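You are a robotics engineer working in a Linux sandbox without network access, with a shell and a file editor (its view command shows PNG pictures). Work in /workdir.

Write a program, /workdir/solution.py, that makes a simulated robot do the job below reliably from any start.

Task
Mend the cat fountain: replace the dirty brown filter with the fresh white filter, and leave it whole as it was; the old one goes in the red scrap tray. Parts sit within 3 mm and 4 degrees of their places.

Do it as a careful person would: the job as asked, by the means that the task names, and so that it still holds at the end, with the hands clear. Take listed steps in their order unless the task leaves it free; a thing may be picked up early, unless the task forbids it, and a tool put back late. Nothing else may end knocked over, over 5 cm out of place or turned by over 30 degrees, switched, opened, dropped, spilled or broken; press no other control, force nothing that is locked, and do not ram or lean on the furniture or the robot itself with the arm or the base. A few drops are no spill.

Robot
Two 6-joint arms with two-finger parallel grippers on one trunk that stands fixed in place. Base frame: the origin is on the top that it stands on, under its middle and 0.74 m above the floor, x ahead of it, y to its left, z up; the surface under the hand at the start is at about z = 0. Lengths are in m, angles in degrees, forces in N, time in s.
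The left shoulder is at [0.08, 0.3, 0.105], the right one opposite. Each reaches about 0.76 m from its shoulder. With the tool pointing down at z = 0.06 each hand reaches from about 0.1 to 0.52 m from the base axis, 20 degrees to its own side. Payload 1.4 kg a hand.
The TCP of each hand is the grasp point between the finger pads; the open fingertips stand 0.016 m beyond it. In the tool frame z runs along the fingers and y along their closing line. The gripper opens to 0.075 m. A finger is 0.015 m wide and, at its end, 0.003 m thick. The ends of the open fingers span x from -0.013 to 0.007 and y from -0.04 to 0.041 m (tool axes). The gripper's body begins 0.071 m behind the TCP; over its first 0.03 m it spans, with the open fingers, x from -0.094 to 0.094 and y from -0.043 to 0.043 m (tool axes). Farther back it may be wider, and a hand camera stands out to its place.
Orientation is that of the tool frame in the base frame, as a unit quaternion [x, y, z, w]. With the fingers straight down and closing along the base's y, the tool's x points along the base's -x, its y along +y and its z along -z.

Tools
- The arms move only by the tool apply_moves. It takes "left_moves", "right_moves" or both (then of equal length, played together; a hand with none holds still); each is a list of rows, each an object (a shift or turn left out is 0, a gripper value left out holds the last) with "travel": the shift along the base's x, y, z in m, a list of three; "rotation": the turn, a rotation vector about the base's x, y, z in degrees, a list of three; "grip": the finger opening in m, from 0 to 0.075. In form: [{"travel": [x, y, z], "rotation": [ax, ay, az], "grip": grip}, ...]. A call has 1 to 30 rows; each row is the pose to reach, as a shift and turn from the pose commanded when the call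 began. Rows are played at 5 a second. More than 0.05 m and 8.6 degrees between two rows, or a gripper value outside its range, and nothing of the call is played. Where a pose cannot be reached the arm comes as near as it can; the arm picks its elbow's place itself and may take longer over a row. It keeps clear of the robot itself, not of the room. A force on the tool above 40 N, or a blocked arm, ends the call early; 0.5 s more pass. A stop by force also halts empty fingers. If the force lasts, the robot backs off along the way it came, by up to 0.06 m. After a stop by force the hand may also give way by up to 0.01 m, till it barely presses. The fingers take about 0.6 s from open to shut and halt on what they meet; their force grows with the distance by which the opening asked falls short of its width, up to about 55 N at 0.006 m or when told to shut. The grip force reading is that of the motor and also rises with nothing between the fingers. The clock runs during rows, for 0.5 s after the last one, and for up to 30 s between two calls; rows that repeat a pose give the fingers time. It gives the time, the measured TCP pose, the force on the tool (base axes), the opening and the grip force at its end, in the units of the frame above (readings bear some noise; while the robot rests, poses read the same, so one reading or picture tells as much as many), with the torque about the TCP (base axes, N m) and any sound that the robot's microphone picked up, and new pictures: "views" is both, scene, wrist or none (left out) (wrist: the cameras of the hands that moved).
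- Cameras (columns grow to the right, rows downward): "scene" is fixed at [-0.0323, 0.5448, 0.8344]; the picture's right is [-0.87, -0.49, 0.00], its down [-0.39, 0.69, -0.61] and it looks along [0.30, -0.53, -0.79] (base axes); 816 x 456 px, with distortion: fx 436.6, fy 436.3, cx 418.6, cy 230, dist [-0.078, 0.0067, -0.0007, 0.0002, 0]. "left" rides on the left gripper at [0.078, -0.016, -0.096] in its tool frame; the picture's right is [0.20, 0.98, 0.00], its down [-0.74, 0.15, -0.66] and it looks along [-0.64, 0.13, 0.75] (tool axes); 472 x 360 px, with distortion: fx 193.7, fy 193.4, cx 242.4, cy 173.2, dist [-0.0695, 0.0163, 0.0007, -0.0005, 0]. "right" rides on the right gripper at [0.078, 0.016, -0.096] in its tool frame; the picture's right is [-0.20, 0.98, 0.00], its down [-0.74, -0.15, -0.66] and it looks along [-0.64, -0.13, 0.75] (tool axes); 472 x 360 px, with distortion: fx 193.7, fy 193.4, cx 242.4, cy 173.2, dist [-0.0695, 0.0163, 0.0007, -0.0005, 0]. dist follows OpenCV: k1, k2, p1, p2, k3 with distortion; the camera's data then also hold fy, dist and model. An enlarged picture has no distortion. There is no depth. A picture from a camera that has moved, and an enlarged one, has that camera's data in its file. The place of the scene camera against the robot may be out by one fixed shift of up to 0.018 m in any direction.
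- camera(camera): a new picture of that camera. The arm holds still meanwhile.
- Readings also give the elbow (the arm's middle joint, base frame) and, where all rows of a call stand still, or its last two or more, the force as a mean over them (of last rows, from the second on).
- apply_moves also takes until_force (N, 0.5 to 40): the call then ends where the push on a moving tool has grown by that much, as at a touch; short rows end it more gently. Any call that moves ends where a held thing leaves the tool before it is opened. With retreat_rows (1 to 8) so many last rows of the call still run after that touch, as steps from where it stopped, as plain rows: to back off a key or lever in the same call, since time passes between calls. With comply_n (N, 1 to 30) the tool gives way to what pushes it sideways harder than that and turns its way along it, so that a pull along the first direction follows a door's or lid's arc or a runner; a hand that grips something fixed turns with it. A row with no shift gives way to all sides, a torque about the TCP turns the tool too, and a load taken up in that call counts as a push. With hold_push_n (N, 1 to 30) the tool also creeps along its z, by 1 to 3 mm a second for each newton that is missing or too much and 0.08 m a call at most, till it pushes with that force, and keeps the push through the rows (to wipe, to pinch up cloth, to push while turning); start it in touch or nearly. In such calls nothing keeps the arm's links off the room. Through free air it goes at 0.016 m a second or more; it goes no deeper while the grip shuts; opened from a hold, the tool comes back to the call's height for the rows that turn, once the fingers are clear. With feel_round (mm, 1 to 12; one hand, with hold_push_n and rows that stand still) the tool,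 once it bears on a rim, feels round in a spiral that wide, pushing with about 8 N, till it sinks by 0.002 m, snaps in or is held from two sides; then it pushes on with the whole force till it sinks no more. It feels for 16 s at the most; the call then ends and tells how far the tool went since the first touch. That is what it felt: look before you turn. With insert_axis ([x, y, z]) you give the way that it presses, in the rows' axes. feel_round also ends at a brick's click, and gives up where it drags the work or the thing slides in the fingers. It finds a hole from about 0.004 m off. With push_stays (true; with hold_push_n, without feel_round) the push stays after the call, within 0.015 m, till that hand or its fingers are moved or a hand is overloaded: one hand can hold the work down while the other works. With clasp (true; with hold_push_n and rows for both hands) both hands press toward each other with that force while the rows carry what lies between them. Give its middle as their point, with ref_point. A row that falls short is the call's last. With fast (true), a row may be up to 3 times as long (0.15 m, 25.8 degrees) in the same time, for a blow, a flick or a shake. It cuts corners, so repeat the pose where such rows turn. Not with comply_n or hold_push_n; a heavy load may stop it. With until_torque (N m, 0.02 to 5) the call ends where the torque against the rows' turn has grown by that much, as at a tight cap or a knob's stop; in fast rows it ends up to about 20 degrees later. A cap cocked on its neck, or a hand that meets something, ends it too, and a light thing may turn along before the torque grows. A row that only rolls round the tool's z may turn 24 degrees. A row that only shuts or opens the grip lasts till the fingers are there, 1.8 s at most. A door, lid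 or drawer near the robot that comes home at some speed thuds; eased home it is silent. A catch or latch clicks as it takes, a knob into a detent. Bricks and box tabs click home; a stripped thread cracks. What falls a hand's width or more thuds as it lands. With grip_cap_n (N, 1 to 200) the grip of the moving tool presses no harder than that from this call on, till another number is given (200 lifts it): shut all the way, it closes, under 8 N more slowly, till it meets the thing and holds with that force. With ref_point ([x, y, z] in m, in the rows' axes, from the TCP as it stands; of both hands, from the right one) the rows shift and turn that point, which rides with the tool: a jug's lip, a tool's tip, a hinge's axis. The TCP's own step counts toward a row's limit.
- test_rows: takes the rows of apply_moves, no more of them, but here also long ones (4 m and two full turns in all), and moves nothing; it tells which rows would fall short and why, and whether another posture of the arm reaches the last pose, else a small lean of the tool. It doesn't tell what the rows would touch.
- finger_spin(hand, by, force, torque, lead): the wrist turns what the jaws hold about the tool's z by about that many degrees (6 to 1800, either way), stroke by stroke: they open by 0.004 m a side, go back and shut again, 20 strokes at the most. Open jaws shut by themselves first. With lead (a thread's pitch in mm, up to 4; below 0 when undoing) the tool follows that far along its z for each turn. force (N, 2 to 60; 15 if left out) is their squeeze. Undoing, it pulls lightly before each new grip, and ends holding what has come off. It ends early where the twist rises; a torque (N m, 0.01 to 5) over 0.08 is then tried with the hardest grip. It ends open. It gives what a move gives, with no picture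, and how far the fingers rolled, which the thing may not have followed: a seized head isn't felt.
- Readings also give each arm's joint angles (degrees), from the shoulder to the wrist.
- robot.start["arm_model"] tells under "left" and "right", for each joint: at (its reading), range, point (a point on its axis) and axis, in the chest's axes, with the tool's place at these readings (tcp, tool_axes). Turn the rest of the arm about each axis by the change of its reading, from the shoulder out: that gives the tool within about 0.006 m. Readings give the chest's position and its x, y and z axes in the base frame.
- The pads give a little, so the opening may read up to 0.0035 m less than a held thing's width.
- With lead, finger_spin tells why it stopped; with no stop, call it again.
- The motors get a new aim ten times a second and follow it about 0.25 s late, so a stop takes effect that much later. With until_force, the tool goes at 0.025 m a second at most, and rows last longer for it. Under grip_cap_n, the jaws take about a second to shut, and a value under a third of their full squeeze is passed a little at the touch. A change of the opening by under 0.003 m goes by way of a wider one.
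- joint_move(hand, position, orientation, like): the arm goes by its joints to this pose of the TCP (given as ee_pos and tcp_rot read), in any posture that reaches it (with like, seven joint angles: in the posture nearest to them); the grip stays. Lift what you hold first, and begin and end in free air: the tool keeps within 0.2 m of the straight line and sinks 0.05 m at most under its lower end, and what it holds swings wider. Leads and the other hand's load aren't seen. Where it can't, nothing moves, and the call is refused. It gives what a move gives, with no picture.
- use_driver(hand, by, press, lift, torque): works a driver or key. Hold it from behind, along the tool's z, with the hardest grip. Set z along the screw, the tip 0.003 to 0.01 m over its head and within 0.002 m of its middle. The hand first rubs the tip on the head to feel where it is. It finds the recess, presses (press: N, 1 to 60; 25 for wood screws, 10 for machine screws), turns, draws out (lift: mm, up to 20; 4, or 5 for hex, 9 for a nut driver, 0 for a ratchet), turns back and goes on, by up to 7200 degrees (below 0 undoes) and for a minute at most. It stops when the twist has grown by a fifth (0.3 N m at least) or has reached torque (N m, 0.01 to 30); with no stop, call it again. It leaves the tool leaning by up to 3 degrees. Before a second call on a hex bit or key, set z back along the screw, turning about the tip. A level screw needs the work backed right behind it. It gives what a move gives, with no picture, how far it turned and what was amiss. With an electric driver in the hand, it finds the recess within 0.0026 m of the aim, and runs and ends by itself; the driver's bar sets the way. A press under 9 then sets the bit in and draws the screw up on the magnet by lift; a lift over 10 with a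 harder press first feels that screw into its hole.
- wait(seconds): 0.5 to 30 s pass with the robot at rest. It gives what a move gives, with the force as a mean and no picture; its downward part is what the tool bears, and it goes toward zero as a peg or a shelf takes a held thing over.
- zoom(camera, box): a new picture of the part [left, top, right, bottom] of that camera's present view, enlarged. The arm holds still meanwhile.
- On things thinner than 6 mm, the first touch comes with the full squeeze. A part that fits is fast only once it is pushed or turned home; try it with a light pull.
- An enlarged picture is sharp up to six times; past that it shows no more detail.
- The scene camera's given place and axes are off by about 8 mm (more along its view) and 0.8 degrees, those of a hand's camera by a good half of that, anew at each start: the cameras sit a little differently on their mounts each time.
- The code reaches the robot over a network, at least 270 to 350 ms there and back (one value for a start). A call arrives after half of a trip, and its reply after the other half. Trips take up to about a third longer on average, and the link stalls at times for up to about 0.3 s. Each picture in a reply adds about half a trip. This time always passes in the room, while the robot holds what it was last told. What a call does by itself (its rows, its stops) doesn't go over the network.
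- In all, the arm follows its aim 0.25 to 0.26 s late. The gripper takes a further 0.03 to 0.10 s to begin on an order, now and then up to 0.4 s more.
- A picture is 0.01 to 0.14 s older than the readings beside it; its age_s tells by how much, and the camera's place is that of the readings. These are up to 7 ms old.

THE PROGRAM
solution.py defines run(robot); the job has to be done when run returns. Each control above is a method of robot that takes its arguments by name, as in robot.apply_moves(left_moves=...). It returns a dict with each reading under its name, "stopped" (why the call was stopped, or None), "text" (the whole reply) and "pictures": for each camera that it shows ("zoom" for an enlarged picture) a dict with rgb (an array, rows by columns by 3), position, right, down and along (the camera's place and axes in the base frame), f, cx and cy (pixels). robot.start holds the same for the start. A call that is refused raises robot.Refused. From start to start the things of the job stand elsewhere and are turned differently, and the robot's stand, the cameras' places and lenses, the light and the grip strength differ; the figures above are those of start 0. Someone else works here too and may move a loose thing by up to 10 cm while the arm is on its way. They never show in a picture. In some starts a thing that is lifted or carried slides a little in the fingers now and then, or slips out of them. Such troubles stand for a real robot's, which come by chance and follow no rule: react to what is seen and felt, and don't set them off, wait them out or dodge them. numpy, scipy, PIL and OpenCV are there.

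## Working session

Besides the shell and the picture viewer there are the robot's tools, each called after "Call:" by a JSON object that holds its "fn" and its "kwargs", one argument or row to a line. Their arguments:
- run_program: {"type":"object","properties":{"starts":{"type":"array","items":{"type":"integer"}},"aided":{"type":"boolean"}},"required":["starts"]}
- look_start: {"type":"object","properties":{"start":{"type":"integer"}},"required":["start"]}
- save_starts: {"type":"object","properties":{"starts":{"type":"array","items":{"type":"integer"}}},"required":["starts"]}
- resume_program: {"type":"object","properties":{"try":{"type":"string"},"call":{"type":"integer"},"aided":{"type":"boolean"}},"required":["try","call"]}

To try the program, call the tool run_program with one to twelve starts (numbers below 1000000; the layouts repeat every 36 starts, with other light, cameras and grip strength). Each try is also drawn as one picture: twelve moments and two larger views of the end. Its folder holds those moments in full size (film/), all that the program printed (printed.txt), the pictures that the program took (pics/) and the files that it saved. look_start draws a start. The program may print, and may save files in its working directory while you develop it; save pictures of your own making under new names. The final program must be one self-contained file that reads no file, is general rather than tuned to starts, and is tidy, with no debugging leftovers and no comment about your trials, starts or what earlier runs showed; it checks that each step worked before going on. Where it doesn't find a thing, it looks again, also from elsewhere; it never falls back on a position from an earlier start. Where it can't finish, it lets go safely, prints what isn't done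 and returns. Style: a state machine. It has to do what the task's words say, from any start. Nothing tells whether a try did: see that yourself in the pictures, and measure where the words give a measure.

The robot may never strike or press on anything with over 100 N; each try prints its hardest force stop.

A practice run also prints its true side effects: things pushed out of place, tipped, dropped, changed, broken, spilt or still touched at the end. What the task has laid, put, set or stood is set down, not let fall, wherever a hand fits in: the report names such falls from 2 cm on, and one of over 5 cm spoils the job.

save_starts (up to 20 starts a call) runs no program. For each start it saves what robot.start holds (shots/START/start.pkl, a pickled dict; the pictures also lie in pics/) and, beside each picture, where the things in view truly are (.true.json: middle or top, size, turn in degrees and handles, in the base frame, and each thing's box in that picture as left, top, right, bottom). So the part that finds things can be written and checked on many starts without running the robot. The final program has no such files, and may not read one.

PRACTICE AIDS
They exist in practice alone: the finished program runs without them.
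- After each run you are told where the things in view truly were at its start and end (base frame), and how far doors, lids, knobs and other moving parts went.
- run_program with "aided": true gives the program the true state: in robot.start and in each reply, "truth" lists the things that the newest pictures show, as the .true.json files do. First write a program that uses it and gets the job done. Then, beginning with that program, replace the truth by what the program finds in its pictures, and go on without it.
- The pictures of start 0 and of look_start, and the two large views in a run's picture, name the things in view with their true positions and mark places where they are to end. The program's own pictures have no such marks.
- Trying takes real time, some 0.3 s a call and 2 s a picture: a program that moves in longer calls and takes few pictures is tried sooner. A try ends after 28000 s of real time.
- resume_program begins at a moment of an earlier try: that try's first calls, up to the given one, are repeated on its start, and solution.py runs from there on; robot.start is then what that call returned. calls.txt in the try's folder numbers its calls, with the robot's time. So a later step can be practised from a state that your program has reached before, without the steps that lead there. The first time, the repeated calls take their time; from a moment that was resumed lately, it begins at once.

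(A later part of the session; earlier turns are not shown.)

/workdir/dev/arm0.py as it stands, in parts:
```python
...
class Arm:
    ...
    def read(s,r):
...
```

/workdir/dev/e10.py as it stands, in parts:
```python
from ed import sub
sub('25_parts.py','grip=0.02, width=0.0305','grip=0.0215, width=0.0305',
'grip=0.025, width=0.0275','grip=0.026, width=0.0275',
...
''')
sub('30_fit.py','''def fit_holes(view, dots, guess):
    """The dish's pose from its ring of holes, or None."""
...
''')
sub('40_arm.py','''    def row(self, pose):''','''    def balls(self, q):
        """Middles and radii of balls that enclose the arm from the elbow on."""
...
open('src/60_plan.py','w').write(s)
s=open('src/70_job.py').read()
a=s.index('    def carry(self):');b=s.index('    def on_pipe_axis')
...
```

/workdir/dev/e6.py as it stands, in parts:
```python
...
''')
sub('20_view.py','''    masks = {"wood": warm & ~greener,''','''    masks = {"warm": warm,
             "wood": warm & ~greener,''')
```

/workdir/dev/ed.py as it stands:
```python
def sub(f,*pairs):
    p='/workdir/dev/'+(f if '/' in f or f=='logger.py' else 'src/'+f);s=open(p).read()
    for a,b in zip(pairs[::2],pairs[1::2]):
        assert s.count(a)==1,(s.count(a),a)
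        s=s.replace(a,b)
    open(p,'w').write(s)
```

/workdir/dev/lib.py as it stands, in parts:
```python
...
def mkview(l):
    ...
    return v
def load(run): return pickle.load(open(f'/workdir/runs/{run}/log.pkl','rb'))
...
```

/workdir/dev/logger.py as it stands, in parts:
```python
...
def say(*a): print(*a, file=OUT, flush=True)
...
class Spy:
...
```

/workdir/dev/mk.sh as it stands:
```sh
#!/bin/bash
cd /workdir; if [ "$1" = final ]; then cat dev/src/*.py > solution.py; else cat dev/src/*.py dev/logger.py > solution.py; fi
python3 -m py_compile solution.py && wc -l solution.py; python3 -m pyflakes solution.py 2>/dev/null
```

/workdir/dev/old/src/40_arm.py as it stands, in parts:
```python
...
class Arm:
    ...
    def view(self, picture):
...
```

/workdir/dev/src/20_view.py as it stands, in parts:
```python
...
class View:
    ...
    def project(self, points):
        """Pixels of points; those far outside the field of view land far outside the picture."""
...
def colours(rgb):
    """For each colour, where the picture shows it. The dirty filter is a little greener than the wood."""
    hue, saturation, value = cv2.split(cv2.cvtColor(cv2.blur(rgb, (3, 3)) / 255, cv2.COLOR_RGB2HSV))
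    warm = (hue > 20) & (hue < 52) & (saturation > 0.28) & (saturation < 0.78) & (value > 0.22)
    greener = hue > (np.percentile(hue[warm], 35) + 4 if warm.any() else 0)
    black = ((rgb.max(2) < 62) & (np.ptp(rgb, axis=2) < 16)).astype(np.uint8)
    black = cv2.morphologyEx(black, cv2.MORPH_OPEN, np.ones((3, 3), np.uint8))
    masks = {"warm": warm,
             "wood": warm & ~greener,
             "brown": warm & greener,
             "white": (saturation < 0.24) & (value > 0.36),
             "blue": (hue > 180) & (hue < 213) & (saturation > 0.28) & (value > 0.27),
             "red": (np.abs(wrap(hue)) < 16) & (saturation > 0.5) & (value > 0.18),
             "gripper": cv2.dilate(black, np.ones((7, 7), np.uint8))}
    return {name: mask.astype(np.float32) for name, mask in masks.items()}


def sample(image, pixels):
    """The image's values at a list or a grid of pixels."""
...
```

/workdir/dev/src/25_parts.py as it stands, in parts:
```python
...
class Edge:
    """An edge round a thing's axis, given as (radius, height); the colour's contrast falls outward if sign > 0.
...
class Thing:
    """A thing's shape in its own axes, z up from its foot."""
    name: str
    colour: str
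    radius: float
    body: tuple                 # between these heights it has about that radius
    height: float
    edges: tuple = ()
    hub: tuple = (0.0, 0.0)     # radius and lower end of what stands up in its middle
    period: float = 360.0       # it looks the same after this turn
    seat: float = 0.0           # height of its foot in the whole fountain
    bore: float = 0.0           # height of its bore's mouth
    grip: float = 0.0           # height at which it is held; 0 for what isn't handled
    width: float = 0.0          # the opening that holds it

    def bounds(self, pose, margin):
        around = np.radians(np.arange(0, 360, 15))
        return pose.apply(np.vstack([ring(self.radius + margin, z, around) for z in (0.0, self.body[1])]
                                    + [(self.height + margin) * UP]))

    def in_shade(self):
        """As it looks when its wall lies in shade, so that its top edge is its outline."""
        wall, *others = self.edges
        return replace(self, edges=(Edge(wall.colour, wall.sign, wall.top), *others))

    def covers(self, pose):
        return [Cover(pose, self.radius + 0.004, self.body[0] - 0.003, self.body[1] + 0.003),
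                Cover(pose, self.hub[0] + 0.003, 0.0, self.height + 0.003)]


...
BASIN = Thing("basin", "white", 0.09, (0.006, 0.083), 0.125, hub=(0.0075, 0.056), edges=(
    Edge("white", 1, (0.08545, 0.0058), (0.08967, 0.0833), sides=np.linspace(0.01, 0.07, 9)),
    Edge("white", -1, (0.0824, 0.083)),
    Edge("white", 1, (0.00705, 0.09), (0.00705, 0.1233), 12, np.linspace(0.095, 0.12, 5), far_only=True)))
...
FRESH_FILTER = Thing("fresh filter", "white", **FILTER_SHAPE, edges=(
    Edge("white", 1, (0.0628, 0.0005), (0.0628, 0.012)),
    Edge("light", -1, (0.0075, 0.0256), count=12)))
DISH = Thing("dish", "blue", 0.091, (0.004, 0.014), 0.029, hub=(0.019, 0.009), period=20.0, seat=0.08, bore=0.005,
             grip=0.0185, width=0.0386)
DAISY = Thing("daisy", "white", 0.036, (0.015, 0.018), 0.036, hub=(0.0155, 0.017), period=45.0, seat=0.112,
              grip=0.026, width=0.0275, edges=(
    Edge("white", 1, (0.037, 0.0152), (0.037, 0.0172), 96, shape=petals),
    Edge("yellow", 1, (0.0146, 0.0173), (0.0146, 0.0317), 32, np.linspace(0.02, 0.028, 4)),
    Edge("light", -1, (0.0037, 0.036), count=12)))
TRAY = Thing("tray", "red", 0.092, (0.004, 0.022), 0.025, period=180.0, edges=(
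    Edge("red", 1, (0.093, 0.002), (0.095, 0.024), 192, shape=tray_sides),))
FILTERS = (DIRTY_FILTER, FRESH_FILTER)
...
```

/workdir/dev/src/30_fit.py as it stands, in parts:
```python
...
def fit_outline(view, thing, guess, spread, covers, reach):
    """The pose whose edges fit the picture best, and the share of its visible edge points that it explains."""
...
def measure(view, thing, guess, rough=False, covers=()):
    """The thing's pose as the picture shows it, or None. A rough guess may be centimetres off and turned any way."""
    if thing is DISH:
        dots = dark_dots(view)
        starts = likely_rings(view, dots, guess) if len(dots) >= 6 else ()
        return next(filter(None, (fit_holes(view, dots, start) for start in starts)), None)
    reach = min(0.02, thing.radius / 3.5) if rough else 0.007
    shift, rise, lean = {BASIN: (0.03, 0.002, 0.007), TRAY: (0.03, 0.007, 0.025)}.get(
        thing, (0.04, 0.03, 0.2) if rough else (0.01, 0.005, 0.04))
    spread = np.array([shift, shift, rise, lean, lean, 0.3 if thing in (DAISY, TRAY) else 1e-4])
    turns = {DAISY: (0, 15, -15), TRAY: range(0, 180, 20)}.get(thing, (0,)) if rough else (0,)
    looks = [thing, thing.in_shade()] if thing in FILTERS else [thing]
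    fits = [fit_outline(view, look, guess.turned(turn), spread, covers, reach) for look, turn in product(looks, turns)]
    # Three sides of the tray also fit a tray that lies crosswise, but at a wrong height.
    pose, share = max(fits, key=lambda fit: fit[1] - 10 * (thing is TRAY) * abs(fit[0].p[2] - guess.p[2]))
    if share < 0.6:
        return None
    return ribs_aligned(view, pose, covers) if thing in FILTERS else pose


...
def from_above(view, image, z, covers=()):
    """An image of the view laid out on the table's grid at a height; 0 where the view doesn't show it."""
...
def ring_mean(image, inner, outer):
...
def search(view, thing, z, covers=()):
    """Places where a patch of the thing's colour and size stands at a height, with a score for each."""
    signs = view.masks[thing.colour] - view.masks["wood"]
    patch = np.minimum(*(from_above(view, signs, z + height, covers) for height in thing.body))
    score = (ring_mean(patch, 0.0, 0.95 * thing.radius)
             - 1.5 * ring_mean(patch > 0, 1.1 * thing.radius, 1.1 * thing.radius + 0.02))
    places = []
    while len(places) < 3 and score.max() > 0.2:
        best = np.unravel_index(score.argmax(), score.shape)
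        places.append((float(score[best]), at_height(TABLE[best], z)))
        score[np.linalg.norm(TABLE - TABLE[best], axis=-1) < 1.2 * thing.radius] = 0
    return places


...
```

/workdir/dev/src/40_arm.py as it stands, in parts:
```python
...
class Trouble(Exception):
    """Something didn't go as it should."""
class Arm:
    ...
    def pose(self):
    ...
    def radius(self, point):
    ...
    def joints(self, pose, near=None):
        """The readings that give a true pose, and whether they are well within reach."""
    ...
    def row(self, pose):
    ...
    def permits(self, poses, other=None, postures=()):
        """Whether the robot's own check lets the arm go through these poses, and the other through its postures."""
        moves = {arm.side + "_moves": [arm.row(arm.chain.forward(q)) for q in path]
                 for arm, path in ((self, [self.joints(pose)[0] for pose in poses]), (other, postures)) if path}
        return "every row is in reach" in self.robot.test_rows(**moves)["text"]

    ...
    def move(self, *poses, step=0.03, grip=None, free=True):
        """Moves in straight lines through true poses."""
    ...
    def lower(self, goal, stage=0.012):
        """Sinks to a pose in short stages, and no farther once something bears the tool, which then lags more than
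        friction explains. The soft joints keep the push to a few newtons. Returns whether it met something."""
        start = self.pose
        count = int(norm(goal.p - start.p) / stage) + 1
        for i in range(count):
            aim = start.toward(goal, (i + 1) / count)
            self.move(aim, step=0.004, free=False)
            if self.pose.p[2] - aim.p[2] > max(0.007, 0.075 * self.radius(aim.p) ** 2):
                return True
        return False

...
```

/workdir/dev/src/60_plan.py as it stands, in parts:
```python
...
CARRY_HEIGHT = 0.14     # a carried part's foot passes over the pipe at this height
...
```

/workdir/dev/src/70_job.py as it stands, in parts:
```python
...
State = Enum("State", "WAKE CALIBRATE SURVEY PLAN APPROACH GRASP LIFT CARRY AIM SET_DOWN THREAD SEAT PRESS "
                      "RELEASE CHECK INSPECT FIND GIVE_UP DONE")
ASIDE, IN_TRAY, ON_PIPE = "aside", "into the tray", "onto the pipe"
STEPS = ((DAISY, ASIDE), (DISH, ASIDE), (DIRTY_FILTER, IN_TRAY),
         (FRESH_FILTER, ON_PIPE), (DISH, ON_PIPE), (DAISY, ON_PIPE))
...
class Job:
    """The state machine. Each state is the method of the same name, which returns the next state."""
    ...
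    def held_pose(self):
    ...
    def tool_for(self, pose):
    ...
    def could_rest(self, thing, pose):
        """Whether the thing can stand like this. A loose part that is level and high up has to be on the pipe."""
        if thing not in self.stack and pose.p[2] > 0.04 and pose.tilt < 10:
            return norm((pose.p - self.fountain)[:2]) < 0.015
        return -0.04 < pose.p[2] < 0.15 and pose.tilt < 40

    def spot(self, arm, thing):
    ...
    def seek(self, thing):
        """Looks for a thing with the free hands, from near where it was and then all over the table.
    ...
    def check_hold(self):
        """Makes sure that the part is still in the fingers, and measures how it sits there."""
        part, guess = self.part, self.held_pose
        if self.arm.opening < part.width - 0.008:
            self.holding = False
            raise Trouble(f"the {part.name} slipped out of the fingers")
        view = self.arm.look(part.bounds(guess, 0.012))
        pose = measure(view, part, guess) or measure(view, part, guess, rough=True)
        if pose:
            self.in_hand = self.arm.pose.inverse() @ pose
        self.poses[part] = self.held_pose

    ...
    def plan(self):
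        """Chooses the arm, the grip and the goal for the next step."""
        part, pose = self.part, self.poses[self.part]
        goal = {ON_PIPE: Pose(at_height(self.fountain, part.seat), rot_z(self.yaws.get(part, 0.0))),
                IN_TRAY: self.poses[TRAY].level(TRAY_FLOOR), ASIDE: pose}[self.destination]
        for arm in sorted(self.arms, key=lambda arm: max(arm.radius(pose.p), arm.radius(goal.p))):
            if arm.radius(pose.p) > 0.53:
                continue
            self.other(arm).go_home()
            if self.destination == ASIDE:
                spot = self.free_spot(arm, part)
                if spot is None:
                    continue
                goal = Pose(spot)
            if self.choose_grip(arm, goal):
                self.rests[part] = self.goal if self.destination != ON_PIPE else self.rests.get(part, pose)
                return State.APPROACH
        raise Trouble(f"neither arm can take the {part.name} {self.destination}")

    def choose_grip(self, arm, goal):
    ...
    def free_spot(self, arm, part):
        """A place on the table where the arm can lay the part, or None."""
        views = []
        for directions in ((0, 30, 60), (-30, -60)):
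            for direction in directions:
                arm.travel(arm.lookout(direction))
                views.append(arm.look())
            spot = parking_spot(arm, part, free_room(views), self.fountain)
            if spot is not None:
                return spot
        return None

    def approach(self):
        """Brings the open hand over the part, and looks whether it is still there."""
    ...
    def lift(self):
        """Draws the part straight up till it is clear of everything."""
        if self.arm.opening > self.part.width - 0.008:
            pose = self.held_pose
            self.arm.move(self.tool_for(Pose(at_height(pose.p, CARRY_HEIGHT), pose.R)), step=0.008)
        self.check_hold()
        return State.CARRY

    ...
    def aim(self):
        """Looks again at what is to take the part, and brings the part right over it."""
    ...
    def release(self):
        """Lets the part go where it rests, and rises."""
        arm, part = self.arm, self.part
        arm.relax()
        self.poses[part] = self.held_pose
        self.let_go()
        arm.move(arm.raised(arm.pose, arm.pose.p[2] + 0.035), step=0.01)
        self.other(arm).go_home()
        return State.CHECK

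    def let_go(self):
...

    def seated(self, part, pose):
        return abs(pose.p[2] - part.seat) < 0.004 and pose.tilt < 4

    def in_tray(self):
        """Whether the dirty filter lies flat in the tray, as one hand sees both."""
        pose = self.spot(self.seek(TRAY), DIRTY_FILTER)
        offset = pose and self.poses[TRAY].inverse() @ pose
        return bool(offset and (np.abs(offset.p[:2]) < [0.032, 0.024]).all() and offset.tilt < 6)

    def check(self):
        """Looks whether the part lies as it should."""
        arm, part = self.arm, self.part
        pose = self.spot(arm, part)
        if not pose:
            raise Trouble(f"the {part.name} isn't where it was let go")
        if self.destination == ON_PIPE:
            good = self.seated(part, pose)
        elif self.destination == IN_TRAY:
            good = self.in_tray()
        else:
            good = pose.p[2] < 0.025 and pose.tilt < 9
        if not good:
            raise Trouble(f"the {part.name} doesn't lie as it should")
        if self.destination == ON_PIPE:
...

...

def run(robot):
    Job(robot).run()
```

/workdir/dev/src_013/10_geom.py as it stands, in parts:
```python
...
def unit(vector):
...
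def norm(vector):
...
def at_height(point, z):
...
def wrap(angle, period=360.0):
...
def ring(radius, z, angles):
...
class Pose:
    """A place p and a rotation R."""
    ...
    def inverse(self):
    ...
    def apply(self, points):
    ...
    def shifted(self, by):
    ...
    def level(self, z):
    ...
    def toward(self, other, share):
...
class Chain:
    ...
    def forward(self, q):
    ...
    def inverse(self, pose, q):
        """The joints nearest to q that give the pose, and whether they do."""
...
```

View /workdir/dev/a.jpg

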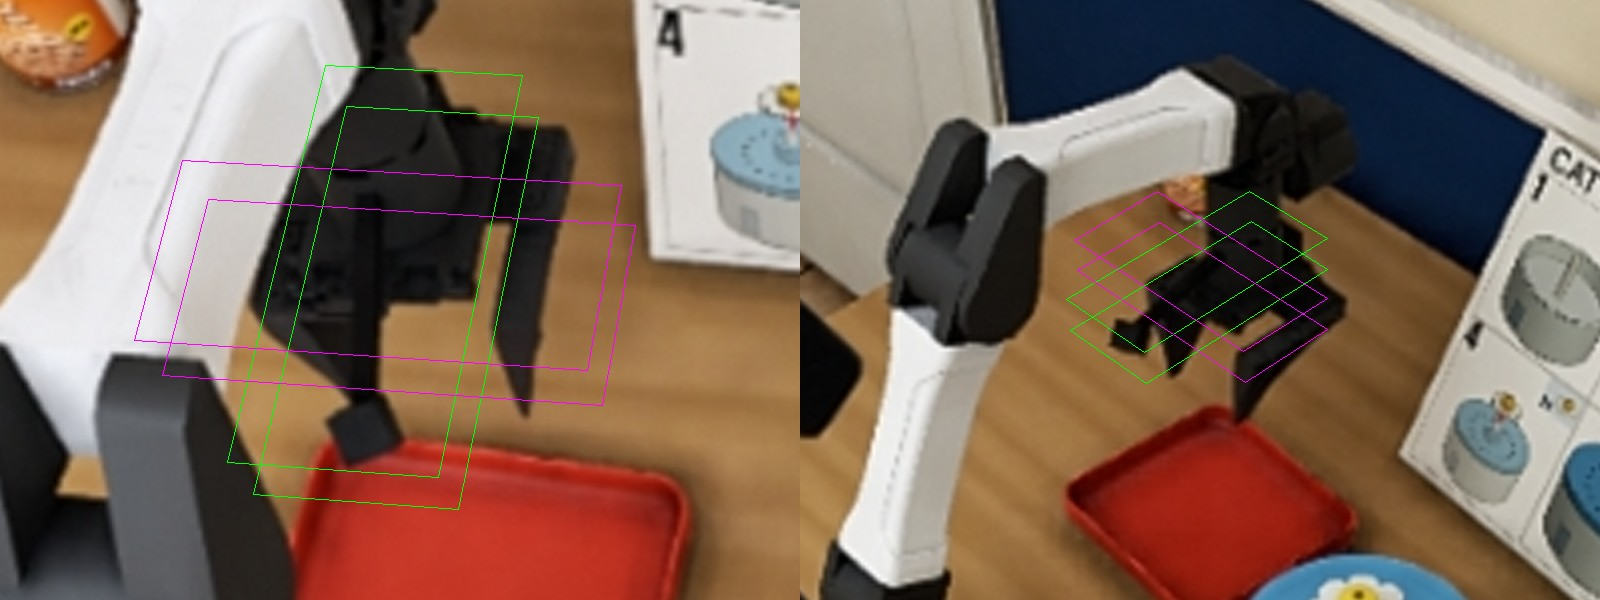

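```bash
cd /workdir/dev && python3 - <<'EOF'
__name__='x';exec(open('/workdir/dev/show.py').read())
# colour of the daisy's knob and stem against the wood
for r in sorted(glob.glob('/workdir/runs/01[34]*')):
    run=os.path.basename(r);L=load(run);o=[]
    for l in L:
        for f in l['fits']:
            if f['name']=='daisy' and f['pose'] is not None and l['tag'].endswith('check') and not o:
                v=mkview(l);p=Pose(*f['pose']);hsv=cv2.cvtColor(cv2.blur(v.rgb,(3,3))/255,cv2.COLOR_RGB2HSV)
                a=np.radians(np.arange(0,360,10));e=p.inverse().apply(v.pose.p);b=np.arctan2(e[1],e[0])+np.radians(np.arange(-60,61,10))
                g=lambda P:np.array([np.percentile(sample(hsv[...,k].copy(),v.project(p.apply(P))),[10,90]) for k in range(3)]).ravel()*[1,1,100,100,100,100]
                o=[g(ring(.009,.035,a)),g(ring(.0146,.026,b)),g(ring(.06,0,b))]
    if o: print(run[4:].ljust(8),*[x.round().astype(int) for x in o])
L=load('014_start25');v=mkview(L[59]);hsv=cv2.cvtColor(v.rgb/255,cv2.COLOR_RGB2HSV);print(hsv[256,168],hsv[262,150],hsv[290,165])
EOF
```

```text
start12  [45 52 81 83 72 99] [ 43  51  70  80  73 100] [33 35 51 55 73 79]
start31  [45 49 84 86 56 68] [45 48 71 81 60 69] [31 33 56 61 50 54]
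start32  [44 50 84 88 41 60] [42 50 74 84 39 62] [33 34 49 60 43 53]
start41  [44 49 79 83 70 86] [44 47 69 79 76 84] [31 32 55 60 61 69]
start44  [48 52 80 83 69 81] [46 52 68 79 63 88] [35 37 50 54 64 70]
start49  [44 48 82 90 47 63] [41 48 71 84 43 67] [32 35 42 61 45 62]
start56  [42 45 73 88 68 80] [37 42 76 88 46 72] [29 31 52 69 50 68]
start61  [48 51 70 85 64 74] [41 48 73 86 41 67] [32 35 45 62 46 62]
start64  [44 49 80 89 58 76] [40 49 69 83 52 78] [32 36 42 61 55 74]
start65  [45 50 81 83 65 85] [44 49 68 79 67 86] [31 33 49 57 62 68]
start69  [47 50 71 85 77 89] [40 48 71 84 56 82] [32 36 44 64 62 79]
start71  [43 48 80 89 58 80] [40 47 71 83 50 80] [31 33 44 61 54 74]
start12  [45 51 81 84 66 92] [43 51 70 80 67 95] [33 35 51 55 68 74]
start28  [40 45 82 89 59 79] [38 45 70 82 59 85] [29 32 44 65 61 79]
start31  [45 49 84 86 58 71] [45 48 71 80 60 70] [31 33 56 62 50 54]
start32  [44 50 84 88 42 60] [42 50 74 85 40 62] [33 35 49 59 43 52]
start41  [44 49 80 82 75 93] [44 47 69 78 82 90] [31 33 54 59 67 74]
start42  [44 47 72 86 72 85] [38 43 72 86 46 76] [29 31 49 67 52 71]
start5   [46 51 79 82 67 83] [47 50 70 79 72 80] [33 35 54 61 57 65]
start56  [43 45 74 88 69 81] [38 42 75 88 47 74] [29 31 52 69 51 69]
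start71  [43 47 82 90 53 71] [40 47 72 84 47 75] [31 33 43 62 51 70]
[113.5   0.4   0.4] [110.2   0.3   0.7] [120.    0.3   0.7]
```

```bash
cd /workdir/dev && cat > p.py <<'EOF'
from ed import sub
sub('20_view.py',
'''             "blue": (hue > 180)''','''             "yellow": (hue > 37) & (hue < 62) & (saturation > 0.68) & (value > 0.25),
             "green": (hue > 90) & (hue < 150) & (saturation > 0.2) & (value > 0.25),
             "blue": (hue > 180)''')
sub('25_parts.py',
'''    edges: tuple = ()
''','''    edges: tuple = ()
    patch: tuple = None         # radius and two heights of what has that colour, if it isn't the body
''',
'''    Edge("light", -1, (0.0075, 0.0256), count=12)))''','''    Edge("light", -1, (0.0603, 0.012), far_only=True),
    Edge("light", -1, (0.0075, 0.0256), count=12)))''',
'''DAISY = Thing("daisy", "white", 0.036, (0.015, 0.018), 0.036, hub=(0.0155, 0.017), period=45.0, seat=0.112,
              grip=0.026, width=0.0275, edges=(''','''DAISY = Thing("daisy", "yellow", 0.036, (0.015, 0.018), 0.036, patch=(0.0146, 0.024, 0.032), hub=(0.0155, 0.017),
              period=45.0, seat=0.112, grip=0.026, width=0.0275, edges=(''')
sub('30_fit.py',
'''    turns = {DAISY: (0, 15, -15), TRAY: range(0, 180, 20)}.get(thing, (0,)) if rough else (0,)
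    looks = [thing, thing.in_shade()] if thing in FILTERS else [thing]
    fits = [fit_outline(view, look, guess.turned(turn), spread, covers, reach) for look, turn in product(looks, turns)]
''','''    turns = {DAISY: (0, 15, -15), TRAY: range(0, 180, 20)}.get(thing, (0,)) if rough else (0,)
    depths = (0.0, -0.007, 0.007) if thing is FRESH_FILTER else (0.0,)
    starts = [guess.turned(turn).shifted(depth * unit(guess.p - view.pose.p)) for turn, depth in product(turns, depths)]
    looks = [thing, thing.in_shade()] if thing in FILTERS else [thing]
    fits = [fit_outline(view, look, start, spread, covers, reach) for look, start in product(looks, starts)]
''',
'''    signs = view.masks[thing.colour] - view.masks["wood"]
    patch = np.minimum(*(from_above(view, signs, z + height, covers) for height in thing.body))
    score = (ring_mean(patch, 0.0, 0.95 * thing.radius)
             - 1.5 * ring_mean(patch > 0, 1.1 * thing.radius, 1.1 * thing.radius + 0.02))
''','''    radius, *heights = thing.patch or (thing.radius, *thing.body)
    signs = view.masks[thing.colour] - view.masks["wood"]
    patch = np.minimum(*(from_above(view, signs, z + height, covers) for height in heights))
    score = ring_mean(patch, 0.0, 0.95 * radius) - 1.5 * ring_mean(patch > 0, 1.1 * radius, 1.1 * radius + 0.02)
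''')
sub('40_arm.py',
'''        moves = {arm.side + "_moves": [arm.row(arm.chain.forward(q)) for q in path]
                 for arm, path in ((self, [self.joints(pose)[0] for pose in poses]), (other, postures)) if path}
        return''','''        moves = {}
        for arm, path in ((self, [self.joints(pose)[0] for pose in poses]), (other, postures)):
            if path:
                stages = np.linspace([arm.q, *path[:-1]], path, 6, axis=1)[:, 1:].reshape(-1, 6)
                moves[arm.side + "_moves"] = [arm.row(arm.chain.forward(q)) for q in stages]
        return''',
'''        """Sinks to a pose in short stages, and no farther once something bears the tool, which then lags more than
        friction explains. The soft joints keep the push to a few newtons. Returns whether it met something."""''',
'''        """Sinks to a pose in short stages, and no farther once something bears the tool, which then stalls and lags
        more than friction explains. The soft joints keep the push to a few newtons. Returns whether it met something."""''',
'''            aim = start.toward(goal, (i + 1) / count)
            self.move(aim, step=0.004, free=False)
            if self.pose.p[2] - aim.p[2] > max(0.007, 0.075 * self.radius(aim.p) ** 2):
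''','''            aim, before = start.toward(goal, (i + 1) / count), self.pose.p[2]
            self.move(aim, step=0.004, free=False)
            stalled = before - self.pose.p[2] < 0.5 * (start.p[2] - goal.p[2]) / count
            if stalled and self.pose.p[2] - aim.p[2] > max(0.007, 0.075 * self.radius(aim.p) ** 2):
''')
sub('70_job.py',
'''        """Whether the thing can stand like this. A loose part that is level and high up has to be on the pipe."""
        if thing not in self.stack and pose.p[2] > 0.04 and pose.tilt < 10:
            return norm((pose.p - self.fountain)[:2]) < 0.015
        return -0.04 < pose.p[2] < 0.15 and pose.tilt < 40
''','''        """Whether the thing can stand like this. What looks like a white filter floating is the basin's rim."""
        if thing is FRESH_FILTER and pose.p[2] > 0.04 and pose.tilt < 18:
            return norm((pose.p - self.fountain)[:2]) < 0.015
        return -0.04 < pose.p[2] < 0.15 and pose.tilt < 60
''',
'''            self.holding = False
            raise Trouble(f"the {part.name} slipped out of the fingers")''','''            self.holding, self.poses[part] = False, guess.level(0.0)
            raise Trouble(f"the {part.name} slipped out of the fingers")''',
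'''            if self.destination == ASIDE:
                spot = self.free_spot(arm, part)
                if spot is None:
                    continue
                goal = Pose(spot)
            if self.choose_grip(arm, goal):''','''            if self.destination == ASIDE:
                goal = self.free_spot(arm, part) or self.rests.get(part)
            if goal and self.choose_grip(arm, goal):''',
'''            if spot is not None:
                return spot
        return None

    def approach''','''            if spot is not None:
                return Pose(spot)
        return None

    def approach''',
'''            pose = self.held_pose
            self.arm.move(self.tool_for(Pose(at_height(pose.p, CARRY_HEIGHT), pose.R)), step=0.008)
''','''            pose = self.held_pose
            height = CARRY_HEIGHT + self.part.radius * np.sin(np.radians(pose.tilt)) * (pose.tilt > 5)
            self.arm.move(self.tool_for(Pose(at_height(pose.p, height), pose.R)), step=0.008)
''',
'''        else:
            good = pose.p[2] < 0.025 and pose.tilt < 9
''','''        else:
            good = self.lies_aside(part)
''',
'''    def in_tray(self):''','''    def lies_aside(self, part):
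        """Whether the part lies flat on the table, out of the way of everything else."""
        pose = self.poses[part]
        gaps = [norm((other.p - pose.p)[:2]) - part.radius - thing.radius - 0.03 * (thing is BASIN)
                for thing, other in self.poses.items() if thing is not part]
        return pose.p[2] < 0.025 and pose.tilt < 9 and min(gaps) > 0.005

    def in_tray(self):''',
'''        self.let_go()
        self.seek(self.part)
        return State.PLAN
''','''        self.let_go()
        self.arm = self.seek(self.part)
        return State.CHECK if self.is_there(self.poses[self.part]) else State.PLAN
''',
'''        if self.destination == ON_PIPE:
            good = self.seated(part, pose)
        elif self.destination == IN_TRAY:
            good = self.in_tray()
        else:
            good = self.lies_aside(part)
        if not good:
            raise''','''        if not self.is_there(pose) or self.destination == IN_TRAY and not self.in_tray():
            raise''',
'''    def seated(self, part, pose):
        return abs(pose.p[2] - part.seat) < 0.004 and pose.tilt < 4

    def lies_aside(self, part):
        """Whether the part lies flat on the table, out of the way of everything else."""
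        pose = self.poses[part]
        gaps = [norm((other.p - pose.p)[:2]) - part.radius - thing.radius - 0.03 * (thing is BASIN)
                for thing, other in self.poses.items() if thing is not part]
        return pose.p[2] < 0.025 and pose.tilt < 9 and min(gaps) > 0.005
''','''    def is_there(self, pose):
        """Whether the part, at this pose, is where the present step is to take it."""
        part, off_goal = self.part, norm((pose.p - self.goal.p)[:2]) if self.goal else np.inf
        if self.destination == ON_PIPE:
            turned = abs(wrap(pose.yaw - self.yaws[part], part.period)) > 4
            return self.placed and off_goal < 0.015 and abs(pose.p[2] - part.seat) < 0.004 and pose.tilt < 4 and not turned
        gaps = [norm((other.p - pose.p)[:2]) - part.radius - thing.radius - 0.03 * (thing is BASIN)
                for thing, other in self.poses.items() if thing is not part]
        well_placed = min(gaps) > 0.005 if self.destination == ASIDE else self.placed and off_goal < 0.035
        return well_placed and pose.p[2] < 0.025 and pose.tilt < 9
''')
EOF
python3 p.py && grep -n "placed" src/70_job.py
```

```text
439:            return self.placed and off_goal < 0.015 and abs(pose.p[2] - part.seat) < 0.004 and pose.tilt < 4 and not turned
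442:        well_placed = min(gaps) > 0.005 if self.destination == ASIDE else self.placed and off_goal < 0.035
443:        return well_placed and pose.p[2] < 0.025 and pose.tilt < 9
```

```bash
cd /workdir/dev && cat > p.py <<'EOF'
from ed import sub
s=open('src/70_job.py').read()
a=s.index('    def is_there(self, pose):');b=s.index('    def in_tray(self):')
s=s[:a]+'''    def lies_aside(self):
        """Whether the part lies flat on the table, out of the way of everything else."""
        part, pose = self.part, self.poses[self.part]
        gaps = [norm((other.p - pose.p)[:2]) - part.radius - thing.radius - 0.03 * (thing is BASIN)
                for thing, other in self.poses.items() if thing is not part]
        return pose.p[2] < 0.025 and pose.tilt < 9 and min(gaps) > 0.005

'''+s[b:]
open('src/70_job.py','w').write(s)
sub('70_job.py',
'''        if not self.is_there(pose) or self.destination == IN_TRAY and not self.in_tray():
            raise''','''        if self.destination == ON_PIPE:
            good = abs(pose.p[2] - part.seat) < 0.004 and pose.tilt < 4
        else:
            good = self.in_tray() if self.destination == IN_TRAY else self.lies_aside()
        if not good:
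            raise''',
'''State.CHECK if self.is_there(self.poses[self.part]) else State.PLAN''',
'''State.CHECK if self.destination == ASIDE and self.lies_aside() else State.PLAN''')
sub('logger.py','''def run(robot):
    try: Job(Spy(robot)).run()''','''INJECT = None
#INJ
def arm_injection(job, spy):
    """opens the fingers once in chosen steps, where the part is a chosen distance from the fountain's axis"""
    import zlib
    rng = np.random.default_rng(zlib.crc32(np.asarray(spy.start['pictures']['scene']['rgb']).tobytes()) + INJECT['seed'])
    plan = {n: rng.uniform(*INJECT['range'][STEPS[6 - n][0].name[:3]]) for n in INJECT['steps'](rng)}
    say('injections', plan); real = spy.r.apply_moves
    def apply_moves(**k):
        key = job.arm.side + '_moves'; n = len(job.todo)
        if job.holding and n in plan and CTX['state'] in ('carry', 'aim') and key in k and job.todo[0] in STEPS:
            rows = k[key]; d = [norm((job.held_pose.p + r['travel'] - job.fountain)[:2]) for r in rows]
            for i in range(len(rows) - 1):
                if min(d[i:i + 2]) <= plan[n] <= max(d[i:i + 2]):
                    t = (plan[n] - d[i]) / (d[i + 1] - d[i]); j = max(i + int(round(t)) - 1, 0)
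                    rows[j]['grip'] = job.part.width + 0.008
                    rows += [dict(rows[-1]) for _ in range(min(30, j + 6) - len(rows))]
                    if j + 4 >= len(rows): del rows[j]['grip']; break
                    rows[j + 4]['grip'] = 0.0
                    say('  INJECT', job.part.name, 'd=%.3f' % plan.pop(n)); break
        return real(**k)
    class Wrapped:
        def __getattr__(s, name): return apply_moves if name == 'apply_moves' else getattr(robot_, name)
    robot_ = spy.r; spy.r = Wrapped()
def run(robot):
    try:
        spy = Spy(robot); job = Job(spy)
        if INJECT: arm_injection(job, spy)
        job.run()''')
EOF
python3 p.py && cat > inj.sh <<'EOF'
#!/bin/bash
# dev build with slip injection: inj.sh SEED STEPS_EXPR [extra]
cd /workdir; dev/mk.sh >/dev/null
python3 - "$1" "$2" "$3" <<'P'
import sys
s=open('/workdir/solution.py').read()
s=s.replace('#INJ',"INJECT = dict(seed=%s, steps=lambda rng: %s, range=dict(dai=(0.01,0.13),dis=(0.01,0.17),dir=(0.01,0.14),fre=(0.01,0.14)))\n%s"%tuple(sys.argv[1:4]))
open('/workdir/solution.py','w').write(s)
P
python3 -m py_compile solution.py
EOF
chmod +x inj.sh; ./inj.sh 0 "range(1,7)" "MOST_TROUBLES = 2"; ./mk.sh; grep -c . ../solution.py
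```

```text
1533 solution.py
1303
```

```bash
cd /workdir/dev && ./inj.sh 0 "range(1,1+rng.choice([6,5,5,4,3,3]))" "MOST_TROUBLES = 1"; cat > inj_report.py <<'EOF'
import sys,glob,re,os
for r in sorted(glob.glob('/workdir/runs/%s*'%sys.argv[1])):
    T=open(r+'/log.txt').read().split('\n');out=[]
    for i,l in enumerate(T):
        if 'INJECT' in l or ('left the tool' in l and 'TROUBLE' in l):
            j=next((k for k in range(i,len(T)) if T[k].startswith('FIND')),None)
            if j is None: out.append(l.strip()+' (no find)');continue
            e=next(k for k in range(j+1,len(T)) if T[k][:1].isupper())
            m=[x for x in T[j:e] if '[true' in x]
            f=[x for x in m if 'None' not in x]
            out.append('%s -> %s %s %s'%(l.strip()[7:] if 'INJECT' in l else 'REAL',m and m[-1][m[-1].index('[true'):],m and m[0].split()[0]+'-'+m[-1].split()[0],'found '+re.search(r': (\[.*?) d=',f[-1]).group(1) if f else 'NOT FOUND'))
    p=open(r+'/printed.txt').read().strip().split('\n')
    print(os.path.basename(r),'|',p[-1][:60]);[print('    ',o) for o in out]
EOF
```

```text
(no output)
```

Call:
{"fn": "run_program", "kwargs": {
  "starts": [0,2,9,10,12,13,14,15,16,18,19,20],
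  "aided": true
}}

```text
start 0: the program ran to its end; ended at 243 s after 143 calls; force stops 0; side effects: none; picture: runs/015_start0/film.png
truly, at the start (base frame, m): fountain basin middle [0.285, -0.052, 0.063], turned -140.0 degrees; fresh white filter middle [0.374, -0.279, 0.013], turned -178.0 degrees; blue fountain dish middle [0.285, -0.052, 0.095], turned -140.0 degrees; daisy spout middle [0.285, -0.052, 0.13], turned -140.0 degrees; scrap tray top [0.267, 0.284, 0.004], turned -68.0 degrees; red scrap tray middle [0.267, 0.284, 0.013], turned -68.0 degrees; leaflet middle [0.622, 0.014, 0.133], turned -88.0 degrees; can of pet food middle [0.65, 0.58, 0.055], turned -82.0 degrees
truly, at the end (base frame, m): fountain basin middle [0.285, -0.052, 0.063], turned -140.0 degrees; fresh white filter middle [0.374, -0.279, 0.013], turned -178.0 degrees; blue fountain dish middle [0.286, -0.06, 0.13], turned -147.0 degrees; daisy spout middle [0.121, -0.585, 0.018], turned 96.0 degrees; dirty brown filter middle [0.285, -0.052, 0.069], turned -140.0 degrees; scrap tray top [0.267, 0.284, 0.004], turned -68.0 degrees; red scrap tray middle [0.267, 0.284, 0.013], turned -68.0 degrees
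LIFT: the dish slipped out of the fingers
CARRY: the dish slipped out of the fingers
Not done: dish aside; dirty filter into the tray; fresh filter onto the pipe; dish onto the pipe; daisy onto the pipe

start 2: the program ran to its end; ended at 362 s after 206 calls; force stops 0; side effects: filter old was dropped, not set down; picture: runs/015_start2/film.png
truly, at the start (base frame, m): fountain basin middle [0.235, 0.0, 0.063], turned -84.0 degrees; fresh white filter middle [0.397, -0.202, 0.013], turned -127.0 degrees; blue fountain dish middle [0.235, 0.0, 0.095], turned -84.0 degrees; daisy spout middle [0.235, 0.0, 0.13], turned -84.0 degrees; scrap tray top [0.262, 0.26, 0.004], turned -56.0 degrees; red scrap tray middle [0.262, 0.26, 0.013], turned -56.0 degrees; leaflet middle [0.609, 0.079, 0.133], turned -90.0 degrees; can of pet food middle [0.65, 0.58, 0.055], turned -82.0 degrees
truly, at the end (base frame, m): fountain basin middle [0.235, 0.0, 0.063], turned -84.0 degrees; fresh white filter middle [0.397, -0.202, 0.013], turned -127.0 degrees; blue fountain dish middle [0.201, 0.539, 0.015], turned 37.0 degrees; daisy spout middle [0.074, 0.639, 0.018], turned 65.0 degrees; dirty brown filter middle [0.179, 0.097, 0.062], turned -107.0 degrees; scrap tray top [0.263, 0.261, 0.004], turned -56.0 degrees; red scrap tray middle [0.263, 0.261, 0.013], turned -56.0 degrees; leaflet middle [0.609, 0.079, 0.133], turned -90.0 degrees
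CARRY: the dirty filter slipped out of the fingers
FIND: the dirty filter is nowhere to be seen
Not done: dirty filter into the tray; fresh filter onto the pipe; dish onto the pipe; daisy onto the pipe

start 9: the program ran to its end; ended at 343 s after 196 calls; force stops 0; side effects: filter old was dropped, not set down; picture: runs/015_start9/film.png
truly, at the start (base frame, m): fountain basin middle [0.28, -0.06, 0.063], turned -46.0 degrees; fresh white filter middle [0.264, -0.339, 0.013], turned 99.0 degrees; blue fountain dish middle [0.28, -0.06, 0.095], turned -46.0 degrees; daisy spout middle [0.28, -0.06, 0.13], turned -46.0 degrees; scrap tray top [0.265, 0.231, 0.004], turned -86.0 degrees; red scrap tray middle [0.265, 0.231, 0.013], turned -86.0 degrees; leaflet middle [0.587, -0.052, 0.133], turned -92.0 degrees; can of pet food middle [0.65, 0.53, 0.055], turned -82.0 degrees
truly, at the end (base frame, m): fountain basin middle [0.28, -0.06, 0.063], turned -46.0 degrees; fresh white filter middle [0.264, -0.339, 0.013], turned 99.0 degrees; blue fountain dish middle [0.207, -0.563, 0.015], turned -157.0 degrees; daisy spout middle [0.397, -0.462, 0.018], turned -120.0 degrees; dirty brown filter middle [0.255, 0.056, 0.06], turned -23.0 degrees; scrap tray top [0.265, 0.231, 0.004], turned -86.0 degrees; red scrap tray middle [0.265, 0.231, 0.013], turned -86.0 degrees; leaflet middle [0.587, -0.052, 0.133], turned -92.0 degrees
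CARRY: the dirty filter slipped out of the fingers
FIND: the dirty filter is nowhere to be seen
Not done: dirty filter into the tray; fresh filter onto the pipe; dish onto the pipe; daisy onto the pipe

start 10: the program ran to its end; ended at 654 s after 406 calls; force stops 0; side effects: none; picture: runs/015_start10/film.png
truly, at the start (base frame, m): fountain basin middle [0.296, 0.016, 0.063], turned -64.0 degrees; fresh white filter middle [0.27, -0.285, 0.013], turned -35.0 degrees; blue fountain dish middle [0.296, 0.016, 0.095], turned -64.0 degrees; daisy spout middle [0.296, 0.016, 0.13], turned -64.0 degrees; scrap tray top [0.257, 0.345, 0.004], turned -103.0 degrees; red scrap tray middle [0.257, 0.345, 0.013], turned -103.0 degrees; leaflet middle [0.579, -0.059, 0.133], turned -88.0 degrees; can of pet food middle [0.65, 0.63, 0.055], turned -82.0 degrees
truly, at the end (base frame, m): fountain basin middle [0.296, 0.016, 0.063], turned -64.0 degrees; fresh white filter middle [0.295, 0.017, 0.069], turned -2.0 degrees; blue fountain dish middle [0.297, 0.015, 0.095], turned -64.0 degrees; daisy spout middle [0.296, 0.016, 0.13], turned -63.0 degrees; dirty brown filter middle [0.257, 0.347, 0.017], turned -3.0 degrees; scrap tray top [0.257, 0.345, 0.004], turned -103.0 degrees; red scrap tray middle [0.257, 0.345, 0.013], turned -103.0 degrees; leaflet middle [0.579, -0.059, 0.133], turned -88.0 degrees
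CARRY: the fresh filter slipped out of the fingers
The fountain is whole, with the fresh filter in it; the dirty one lies in the tray.

start 12: the program ran to its end; ended at 531 s after 286 calls; force stops 0; side effects: none; picture: runs/015_start12/film.png
truly, at the start (base frame, m): fountain basin middle [0.2, 0.092, 0.063], turned -119.0 degrees; fresh white filter middle [0.168, -0.152, 0.013], turned 149.0 degrees; blue fountain dish middle [0.2, 0.092, 0.095], turned -119.0 degrees; daisy spout middle [0.2, 0.092, 0.13], turned -119.0 degrees; scrap tray top [0.251, 0.393, 0.004], turned -112.0 degrees; red scrap tray middle [0.251, 0.393, 0.013], turned -112.0 degrees; leaflet middle [0.535, 0.126, 0.133], turned -93.0 degrees
truly, at the end (base frame, m): fountain basin middle [0.2, 0.092, 0.063], turned -119.0 degrees; fresh white filter middle [0.168, -0.152, 0.013], turned 149.0 degrees; blue fountain dish middle [0.183, 0.668, 0.015], turned 16.0 degrees; daisy spout middle [0.343, 0.568, 0.018], turned -14.0 degrees; dirty brown filter middle [0.193, 0.108, 0.12], turned -148.0 degrees; scrap tray top [0.251, 0.393, 0.004], turned -112.0 degrees; red scrap tray middle [0.251, 0.393, 0.013], turned -112.0 degrees; leaflet middle [0.535, 0.126, 0.133], turned -93.0 degrees
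CARRY: the daisy slipped out of the fingers
CARRY: the dish slipped out of the fingers
CARRY: the dirty filter slipped out of the fingers
FIND: the dirty filter is nowhere to be seen
Not done: dirty filter into the tray; fresh filter onto the pipe; dish onto the pipe; daisy onto the pipe

start 13: the program ran to its end; ended at 446 s after 256 calls; force stops 0; side effects: filter old was dropped, not set down; picture: runs/015_start13/film.png
truly, at the start (base frame, m): fountain basin middle [0.341, 0.009, 0.063], turned -59.0 degrees; fresh white filter middle [0.252, -0.223, 0.013], turned -69.0 degrees; blue fountain dish middle [0.341, 0.009, 0.095], turned -59.0 degrees; daisy spout middle [0.341, 0.009, 0.13], turned -59.0 degrees; scrap tray top [0.275, 0.26, 0.004], turned -102.0 degrees; red scrap tray middle [0.275, 0.26, 0.013], turned -102.0 degrees; leaflet middle [0.615, 0.083, 0.133], turned -87.0 degrees; can of pet food middle [0.65, 0.58, 0.055], turned -82.0 degrees
truly, at the end (base frame, m): fountain basin middle [0.341, 0.009, 0.063], turned -59.0 degrees; fresh white filter middle [0.252, -0.223, 0.013], turned -69.0 degrees; blue fountain dish middle [0.256, 0.511, 0.015], turned 32.0 degrees; daisy spout middle [0.058, 0.614, 0.018], turned 78.0 degrees; dirty brown filter middle [0.28, 0.123, 0.063], turned 37.0 degrees; scrap tray top [0.275, 0.26, 0.004], turned -102.0 degrees; red scrap tray middle [0.275, 0.26, 0.013], turned -102.0 degrees
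CARRY: the dish slipped out of the fingers
CARRY: the dirty filter slipped out of the fingers
FIND: the dirty filter is nowhere to be seen
Not done: dirty filter into the tray; fresh filter onto the pipe; dish onto the pipe; daisy onto the pipe

start 14: the program ran to its end; ended at 508 s after 277 calls; force stops 0; side effects: none; picture: runs/015_start14/film.png
truly, at the start (base frame, m): fountain basin middle [0.236, 0.003, 0.063], turned -88.0 degrees; fresh white filter middle [0.295, -0.227, 0.013], turned -171.0 degrees; blue fountain dish middle [0.236, 0.003, 0.095], turned -88.0 degrees; daisy spout middle [0.236, 0.003, 0.13], turned -88.0 degrees; scrap tray top [0.4, 0.265, 0.004], turned -115.0 degrees; red scrap tray middle [0.4, 0.265, 0.013], turned -115.0 degrees; leaflet middle [0.523, -0.131, 0.133], turned -83.0 degrees; can of pet food middle [0.65, 0.58, 0.055], turned -82.0 degrees
truly, at the end (base frame, m): fountain basin middle [0.236, 0.003, 0.063], turned -88.0 degrees; fresh white filter middle [0.251, -0.108, 0.062], turned -163.0 degrees; blue fountain dish middle [0.277, -0.506, 0.015], turned 167.0 degrees; daisy spout middle [0.085, -0.591, 0.018], turned 125.0 degrees; dirty brown filter middle [0.401, 0.268, 0.017], turned -35.0 degrees; scrap tray top [0.4, 0.265, 0.004], turned -115.0 degrees; red scrap tray middle [0.4, 0.265, 0.013], turned -115.0 degrees; leaflet middle [0.523, -0.131, 0.133], turned -83.0 degrees
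CARRY: the fresh filter slipped out of the fingers
FIND: the fresh filter is nowhere to be seen
Not done: fresh filter onto the pipe; dish onto the pipe; daisy onto the pipe

start 15: the program ran to its end; ended at 787 s after 493 calls; force stops 0; side effects: none; picture: runs/015_start15/film.png
truly, at the start (base frame, m): fountain basin middle [0.269, -0.038, 0.063], turned -103.0 degrees; fresh white filter middle [0.274, -0.277, 0.013], turned -130.0 degrees; blue fountain dish middle [0.269, -0.038, 0.095], turned -103.0 degrees; daisy spout middle [0.269, -0.038, 0.13], turned -103.0 degrees; red scrap tray middle [0.295, 0.225, 0.013], turned -85.0 degrees; leaflet middle [0.568, -0.066, 0.133], turned -88.0 degrees; can of pet food middle [0.6, 0.53, 0.055], turned -82.0 degrees
truly, at the end (base frame, m): fountain basin middle [0.269, -0.038, 0.063], turned -103.0 degrees; fresh white filter middle [0.269, -0.038, 0.069], turned -103.0 degrees; blue fountain dish middle [0.27, -0.037, 0.095], turned -123.0 degrees; daisy spout middle [0.269, -0.038, 0.13], turned -103.0 degrees; dirty brown filter middle [0.296, 0.226, 0.017], turned -59.0 degrees; scrap tray top [0.296, 0.226, 0.004], turned -85.0 degrees; red scrap tray middle [0.296, 0.226, 0.013], turned -85.0 degrees; leaflet middle [0.568, -0.066, 0.133], turned -88.0 degrees
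CARRY: the fresh filter slipped out of the fingers
CARRY: the dish slipped out of the fingers
The fountain is whole, with the fresh filter in it; the dirty one lies in the tray.

start 16: the program ran to its end; ended at 956 s after 562 calls; force stops 0; side effects: none; picture: runs/015_start16/film.png
truly, at the start (base frame, m): fountain basin middle [0.331, -0.052, 0.063], turned -58.0 degrees; fresh white filter middle [0.363, -0.333, 0.013], turned 158.0 degrees; blue fountain dish middle [0.331, -0.052, 0.095], turned -58.0 degrees; daisy spout middle [0.331, -0.052, 0.13], turned -58.0 degrees; scrap tray top [0.332, 0.231, 0.004], turned -86.0 degrees; red scrap tray middle [0.332, 0.231, 0.013], turned -86.0 degrees; leaflet middle [0.592, -0.138, 0.133], turned -85.0 degrees; can of pet food middle [0.65, 0.53, 0.055], turned -82.0 degrees
truly, at the end (base frame, m): fountain basin middle [0.331, -0.052, 0.063], turned -58.0 degrees; fresh white filter middle [0.332, -0.052, 0.069], turned -175.0 degrees; blue fountain dish middle [0.33, -0.053, 0.095], turned -39.0 degrees; daisy spout middle [0.331, -0.052, 0.13], turned -58.0 degrees; dirty brown filter middle [0.333, 0.231, 0.017], turned -20.0 degrees; scrap tray top [0.333, 0.23, 0.004], turned -86.0 degrees; red scrap tray middle [0.333, 0.23, 0.013], turned -86.0 degrees; leaflet middle [0.592, -0.138, 0.133], turned -85.0 degrees
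CARRY: the daisy slipped out of the fingers
CARRY: the dish slipped out of the fingers
CARRY: the dirty filter slipped out of the fingers
CARRY: the fresh filter slipped out of the fingers
CARRY: the dish slipped out of the fingers
CARRY: the daisy slipped out of the fingers
The fountain is whole, with the fresh filter in it; the dirty one lies in the tray.

start 18: the program ran to its end; ended at 216 s after 119 calls; force stops 0; side effects: none; picture: runs/015_start18/film.png
truly, at the start (base frame, m): fountain basin middle [0.299, 0.009, 0.063], turned -99.0 degrees; fresh white filter middle [0.411, -0.217, 0.013], turned -34.0 degrees; blue fountain dish middle [0.299, 0.009, 0.095], turned -99.0 degrees; daisy spout middle [0.299, 0.009, 0.13], turned -99.0 degrees; scrap tray top [0.268, 0.275, 0.004], turned -107.0 degrees; red scrap tray middle [0.268, 0.275, 0.013], turned -107.0 degrees; leaflet middle [0.618, -0.11, 0.133], turned -88.0 degrees; can of pet food middle [0.65, 0.58, 0.055], turned -82.0 degrees
truly, at the end (base frame, m): fountain basin middle [0.299, 0.009, 0.063], turned -99.0 degrees; fresh white filter middle [0.411, -0.217, 0.013], turned -34.0 degrees; blue fountain dish middle [0.246, 0.553, 0.015], turned 8.0 degrees; daisy spout middle [0.064, 0.591, 0.018], turned 42.0 degrees; dirty brown filter middle [0.299, 0.009, 0.069], turned -99.0 degrees; red scrap tray middle [0.268, 0.275, 0.013], turned -107.0 degrees; leaflet middle [0.618, -0.11, 0.133], turned -88.0 degrees
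SET_DOWN: the left arm was stopped (stopped in row 1 (left hand): the held thing left the tool; the commanded pose is now the measured one)
LIFT: the dish slipped out of the fingers
Not done: dish aside; dirty filter into the tray; fresh filter onto the pipe; dish onto the pipe; daisy onto the pipe

start 19: the program ran to its end; ended at 436 s after 281 calls; force stops 0; side effects: none; picture: runs/015_start19/film.png
truly, at the start (base frame, m): fountain basin middle [0.289, 0.001, 0.063], turned -94.0 degrees; fresh white filter middle [0.238, -0.227, 0.013], turned -124.0 degrees; blue fountain dish middle [0.289, 0.001, 0.095], turned -94.0 degrees; daisy spout middle [0.289, 0.001, 0.13], turned -94.0 degrees; scrap tray top [0.302, 0.226, 0.004], turned -98.0 degrees; red scrap tray middle [0.302, 0.226, 0.013], turned -98.0 degrees; leaflet middle [0.519, 0.068, 0.133], turned -90.0 degrees; can of pet food middle [0.6, 0.63, 0.055], turned -82.0 degrees
truly, at the end (base frame, m): fountain basin middle [0.289, 0.001, 0.063], turned -94.0 degrees; fresh white filter middle [0.257, -0.148, 0.013], turned -114.0 degrees; blue fountain dish middle [0.29, 0.478, 0.015], turned -1.0 degrees; daisy spout middle [0.107, 0.579, 0.018], turned 45.0 degrees; dirty brown filter middle [0.303, 0.227, 0.017], turned -53.0 degrees; scrap tray top [0.302, 0.226, 0.004], turned -98.0 degrees; red scrap tray middle [0.302, 0.226, 0.013], turned -98.0 degrees; leaflet middle [0.519, 0.068, 0.133], turned -90.0 degrees
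GRASP: the right arm was stopped (it fell short)
CARRY: the fresh filter slipped out of the fingers
Not done: fresh filter onto the pipe; dish onto the pipe; daisy onto the pipe

start 20: the program ran to its end; ended at 422 s after 248 calls; force stops 0; side effects: none; picture: runs/015_start20/film.png
truly, at the start (base frame, m): fountain basin middle [0.318, -0.077, 0.063], turned -107.0 degrees; fresh white filter middle [0.333, -0.327, 0.013], turned -39.0 degrees; blue fountain dish middle [0.318, -0.077, 0.095], turned -107.0 degrees; daisy spout middle [0.318, -0.077, 0.13], turned -107.0 degrees; scrap tray top [0.329, 0.294, 0.004], turned -90.0 degrees; red scrap tray middle [0.329, 0.294, 0.013], turned -90.0 degrees; leaflet middle [0.607, 0.063, 0.133], turned -92.0 degrees; can of pet food middle [0.65, 0.58, 0.055], turned -82.0 degrees
truly, at the end (base frame, m): fountain basin middle [0.318, -0.077, 0.063], turned -107.0 degrees; fresh white filter middle [0.333, -0.189, 0.061], turned -6.0 degrees; blue fountain dish middle [0.259, -0.541, 0.015], turned 162.0 degrees; daisy spout middle [0.054, -0.594, 0.018], turned 122.0 degrees; dirty brown filter middle [0.33, 0.295, 0.017], turned -50.0 degrees; scrap tray top [0.329, 0.295, 0.004], turned -90.0 degrees; red scrap tray middle [0.329, 0.295, 0.013], turned -90.0 degrees; leaflet middle [0.607, 0.063, 0.133], turned -92.0 degrees
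GRASP: the fresh filter has moved
CARRY: the fresh filter slipped out of the fingers
Not done: fresh filter onto the pipe; dish onto the pipe; daisy onto the pipe
```

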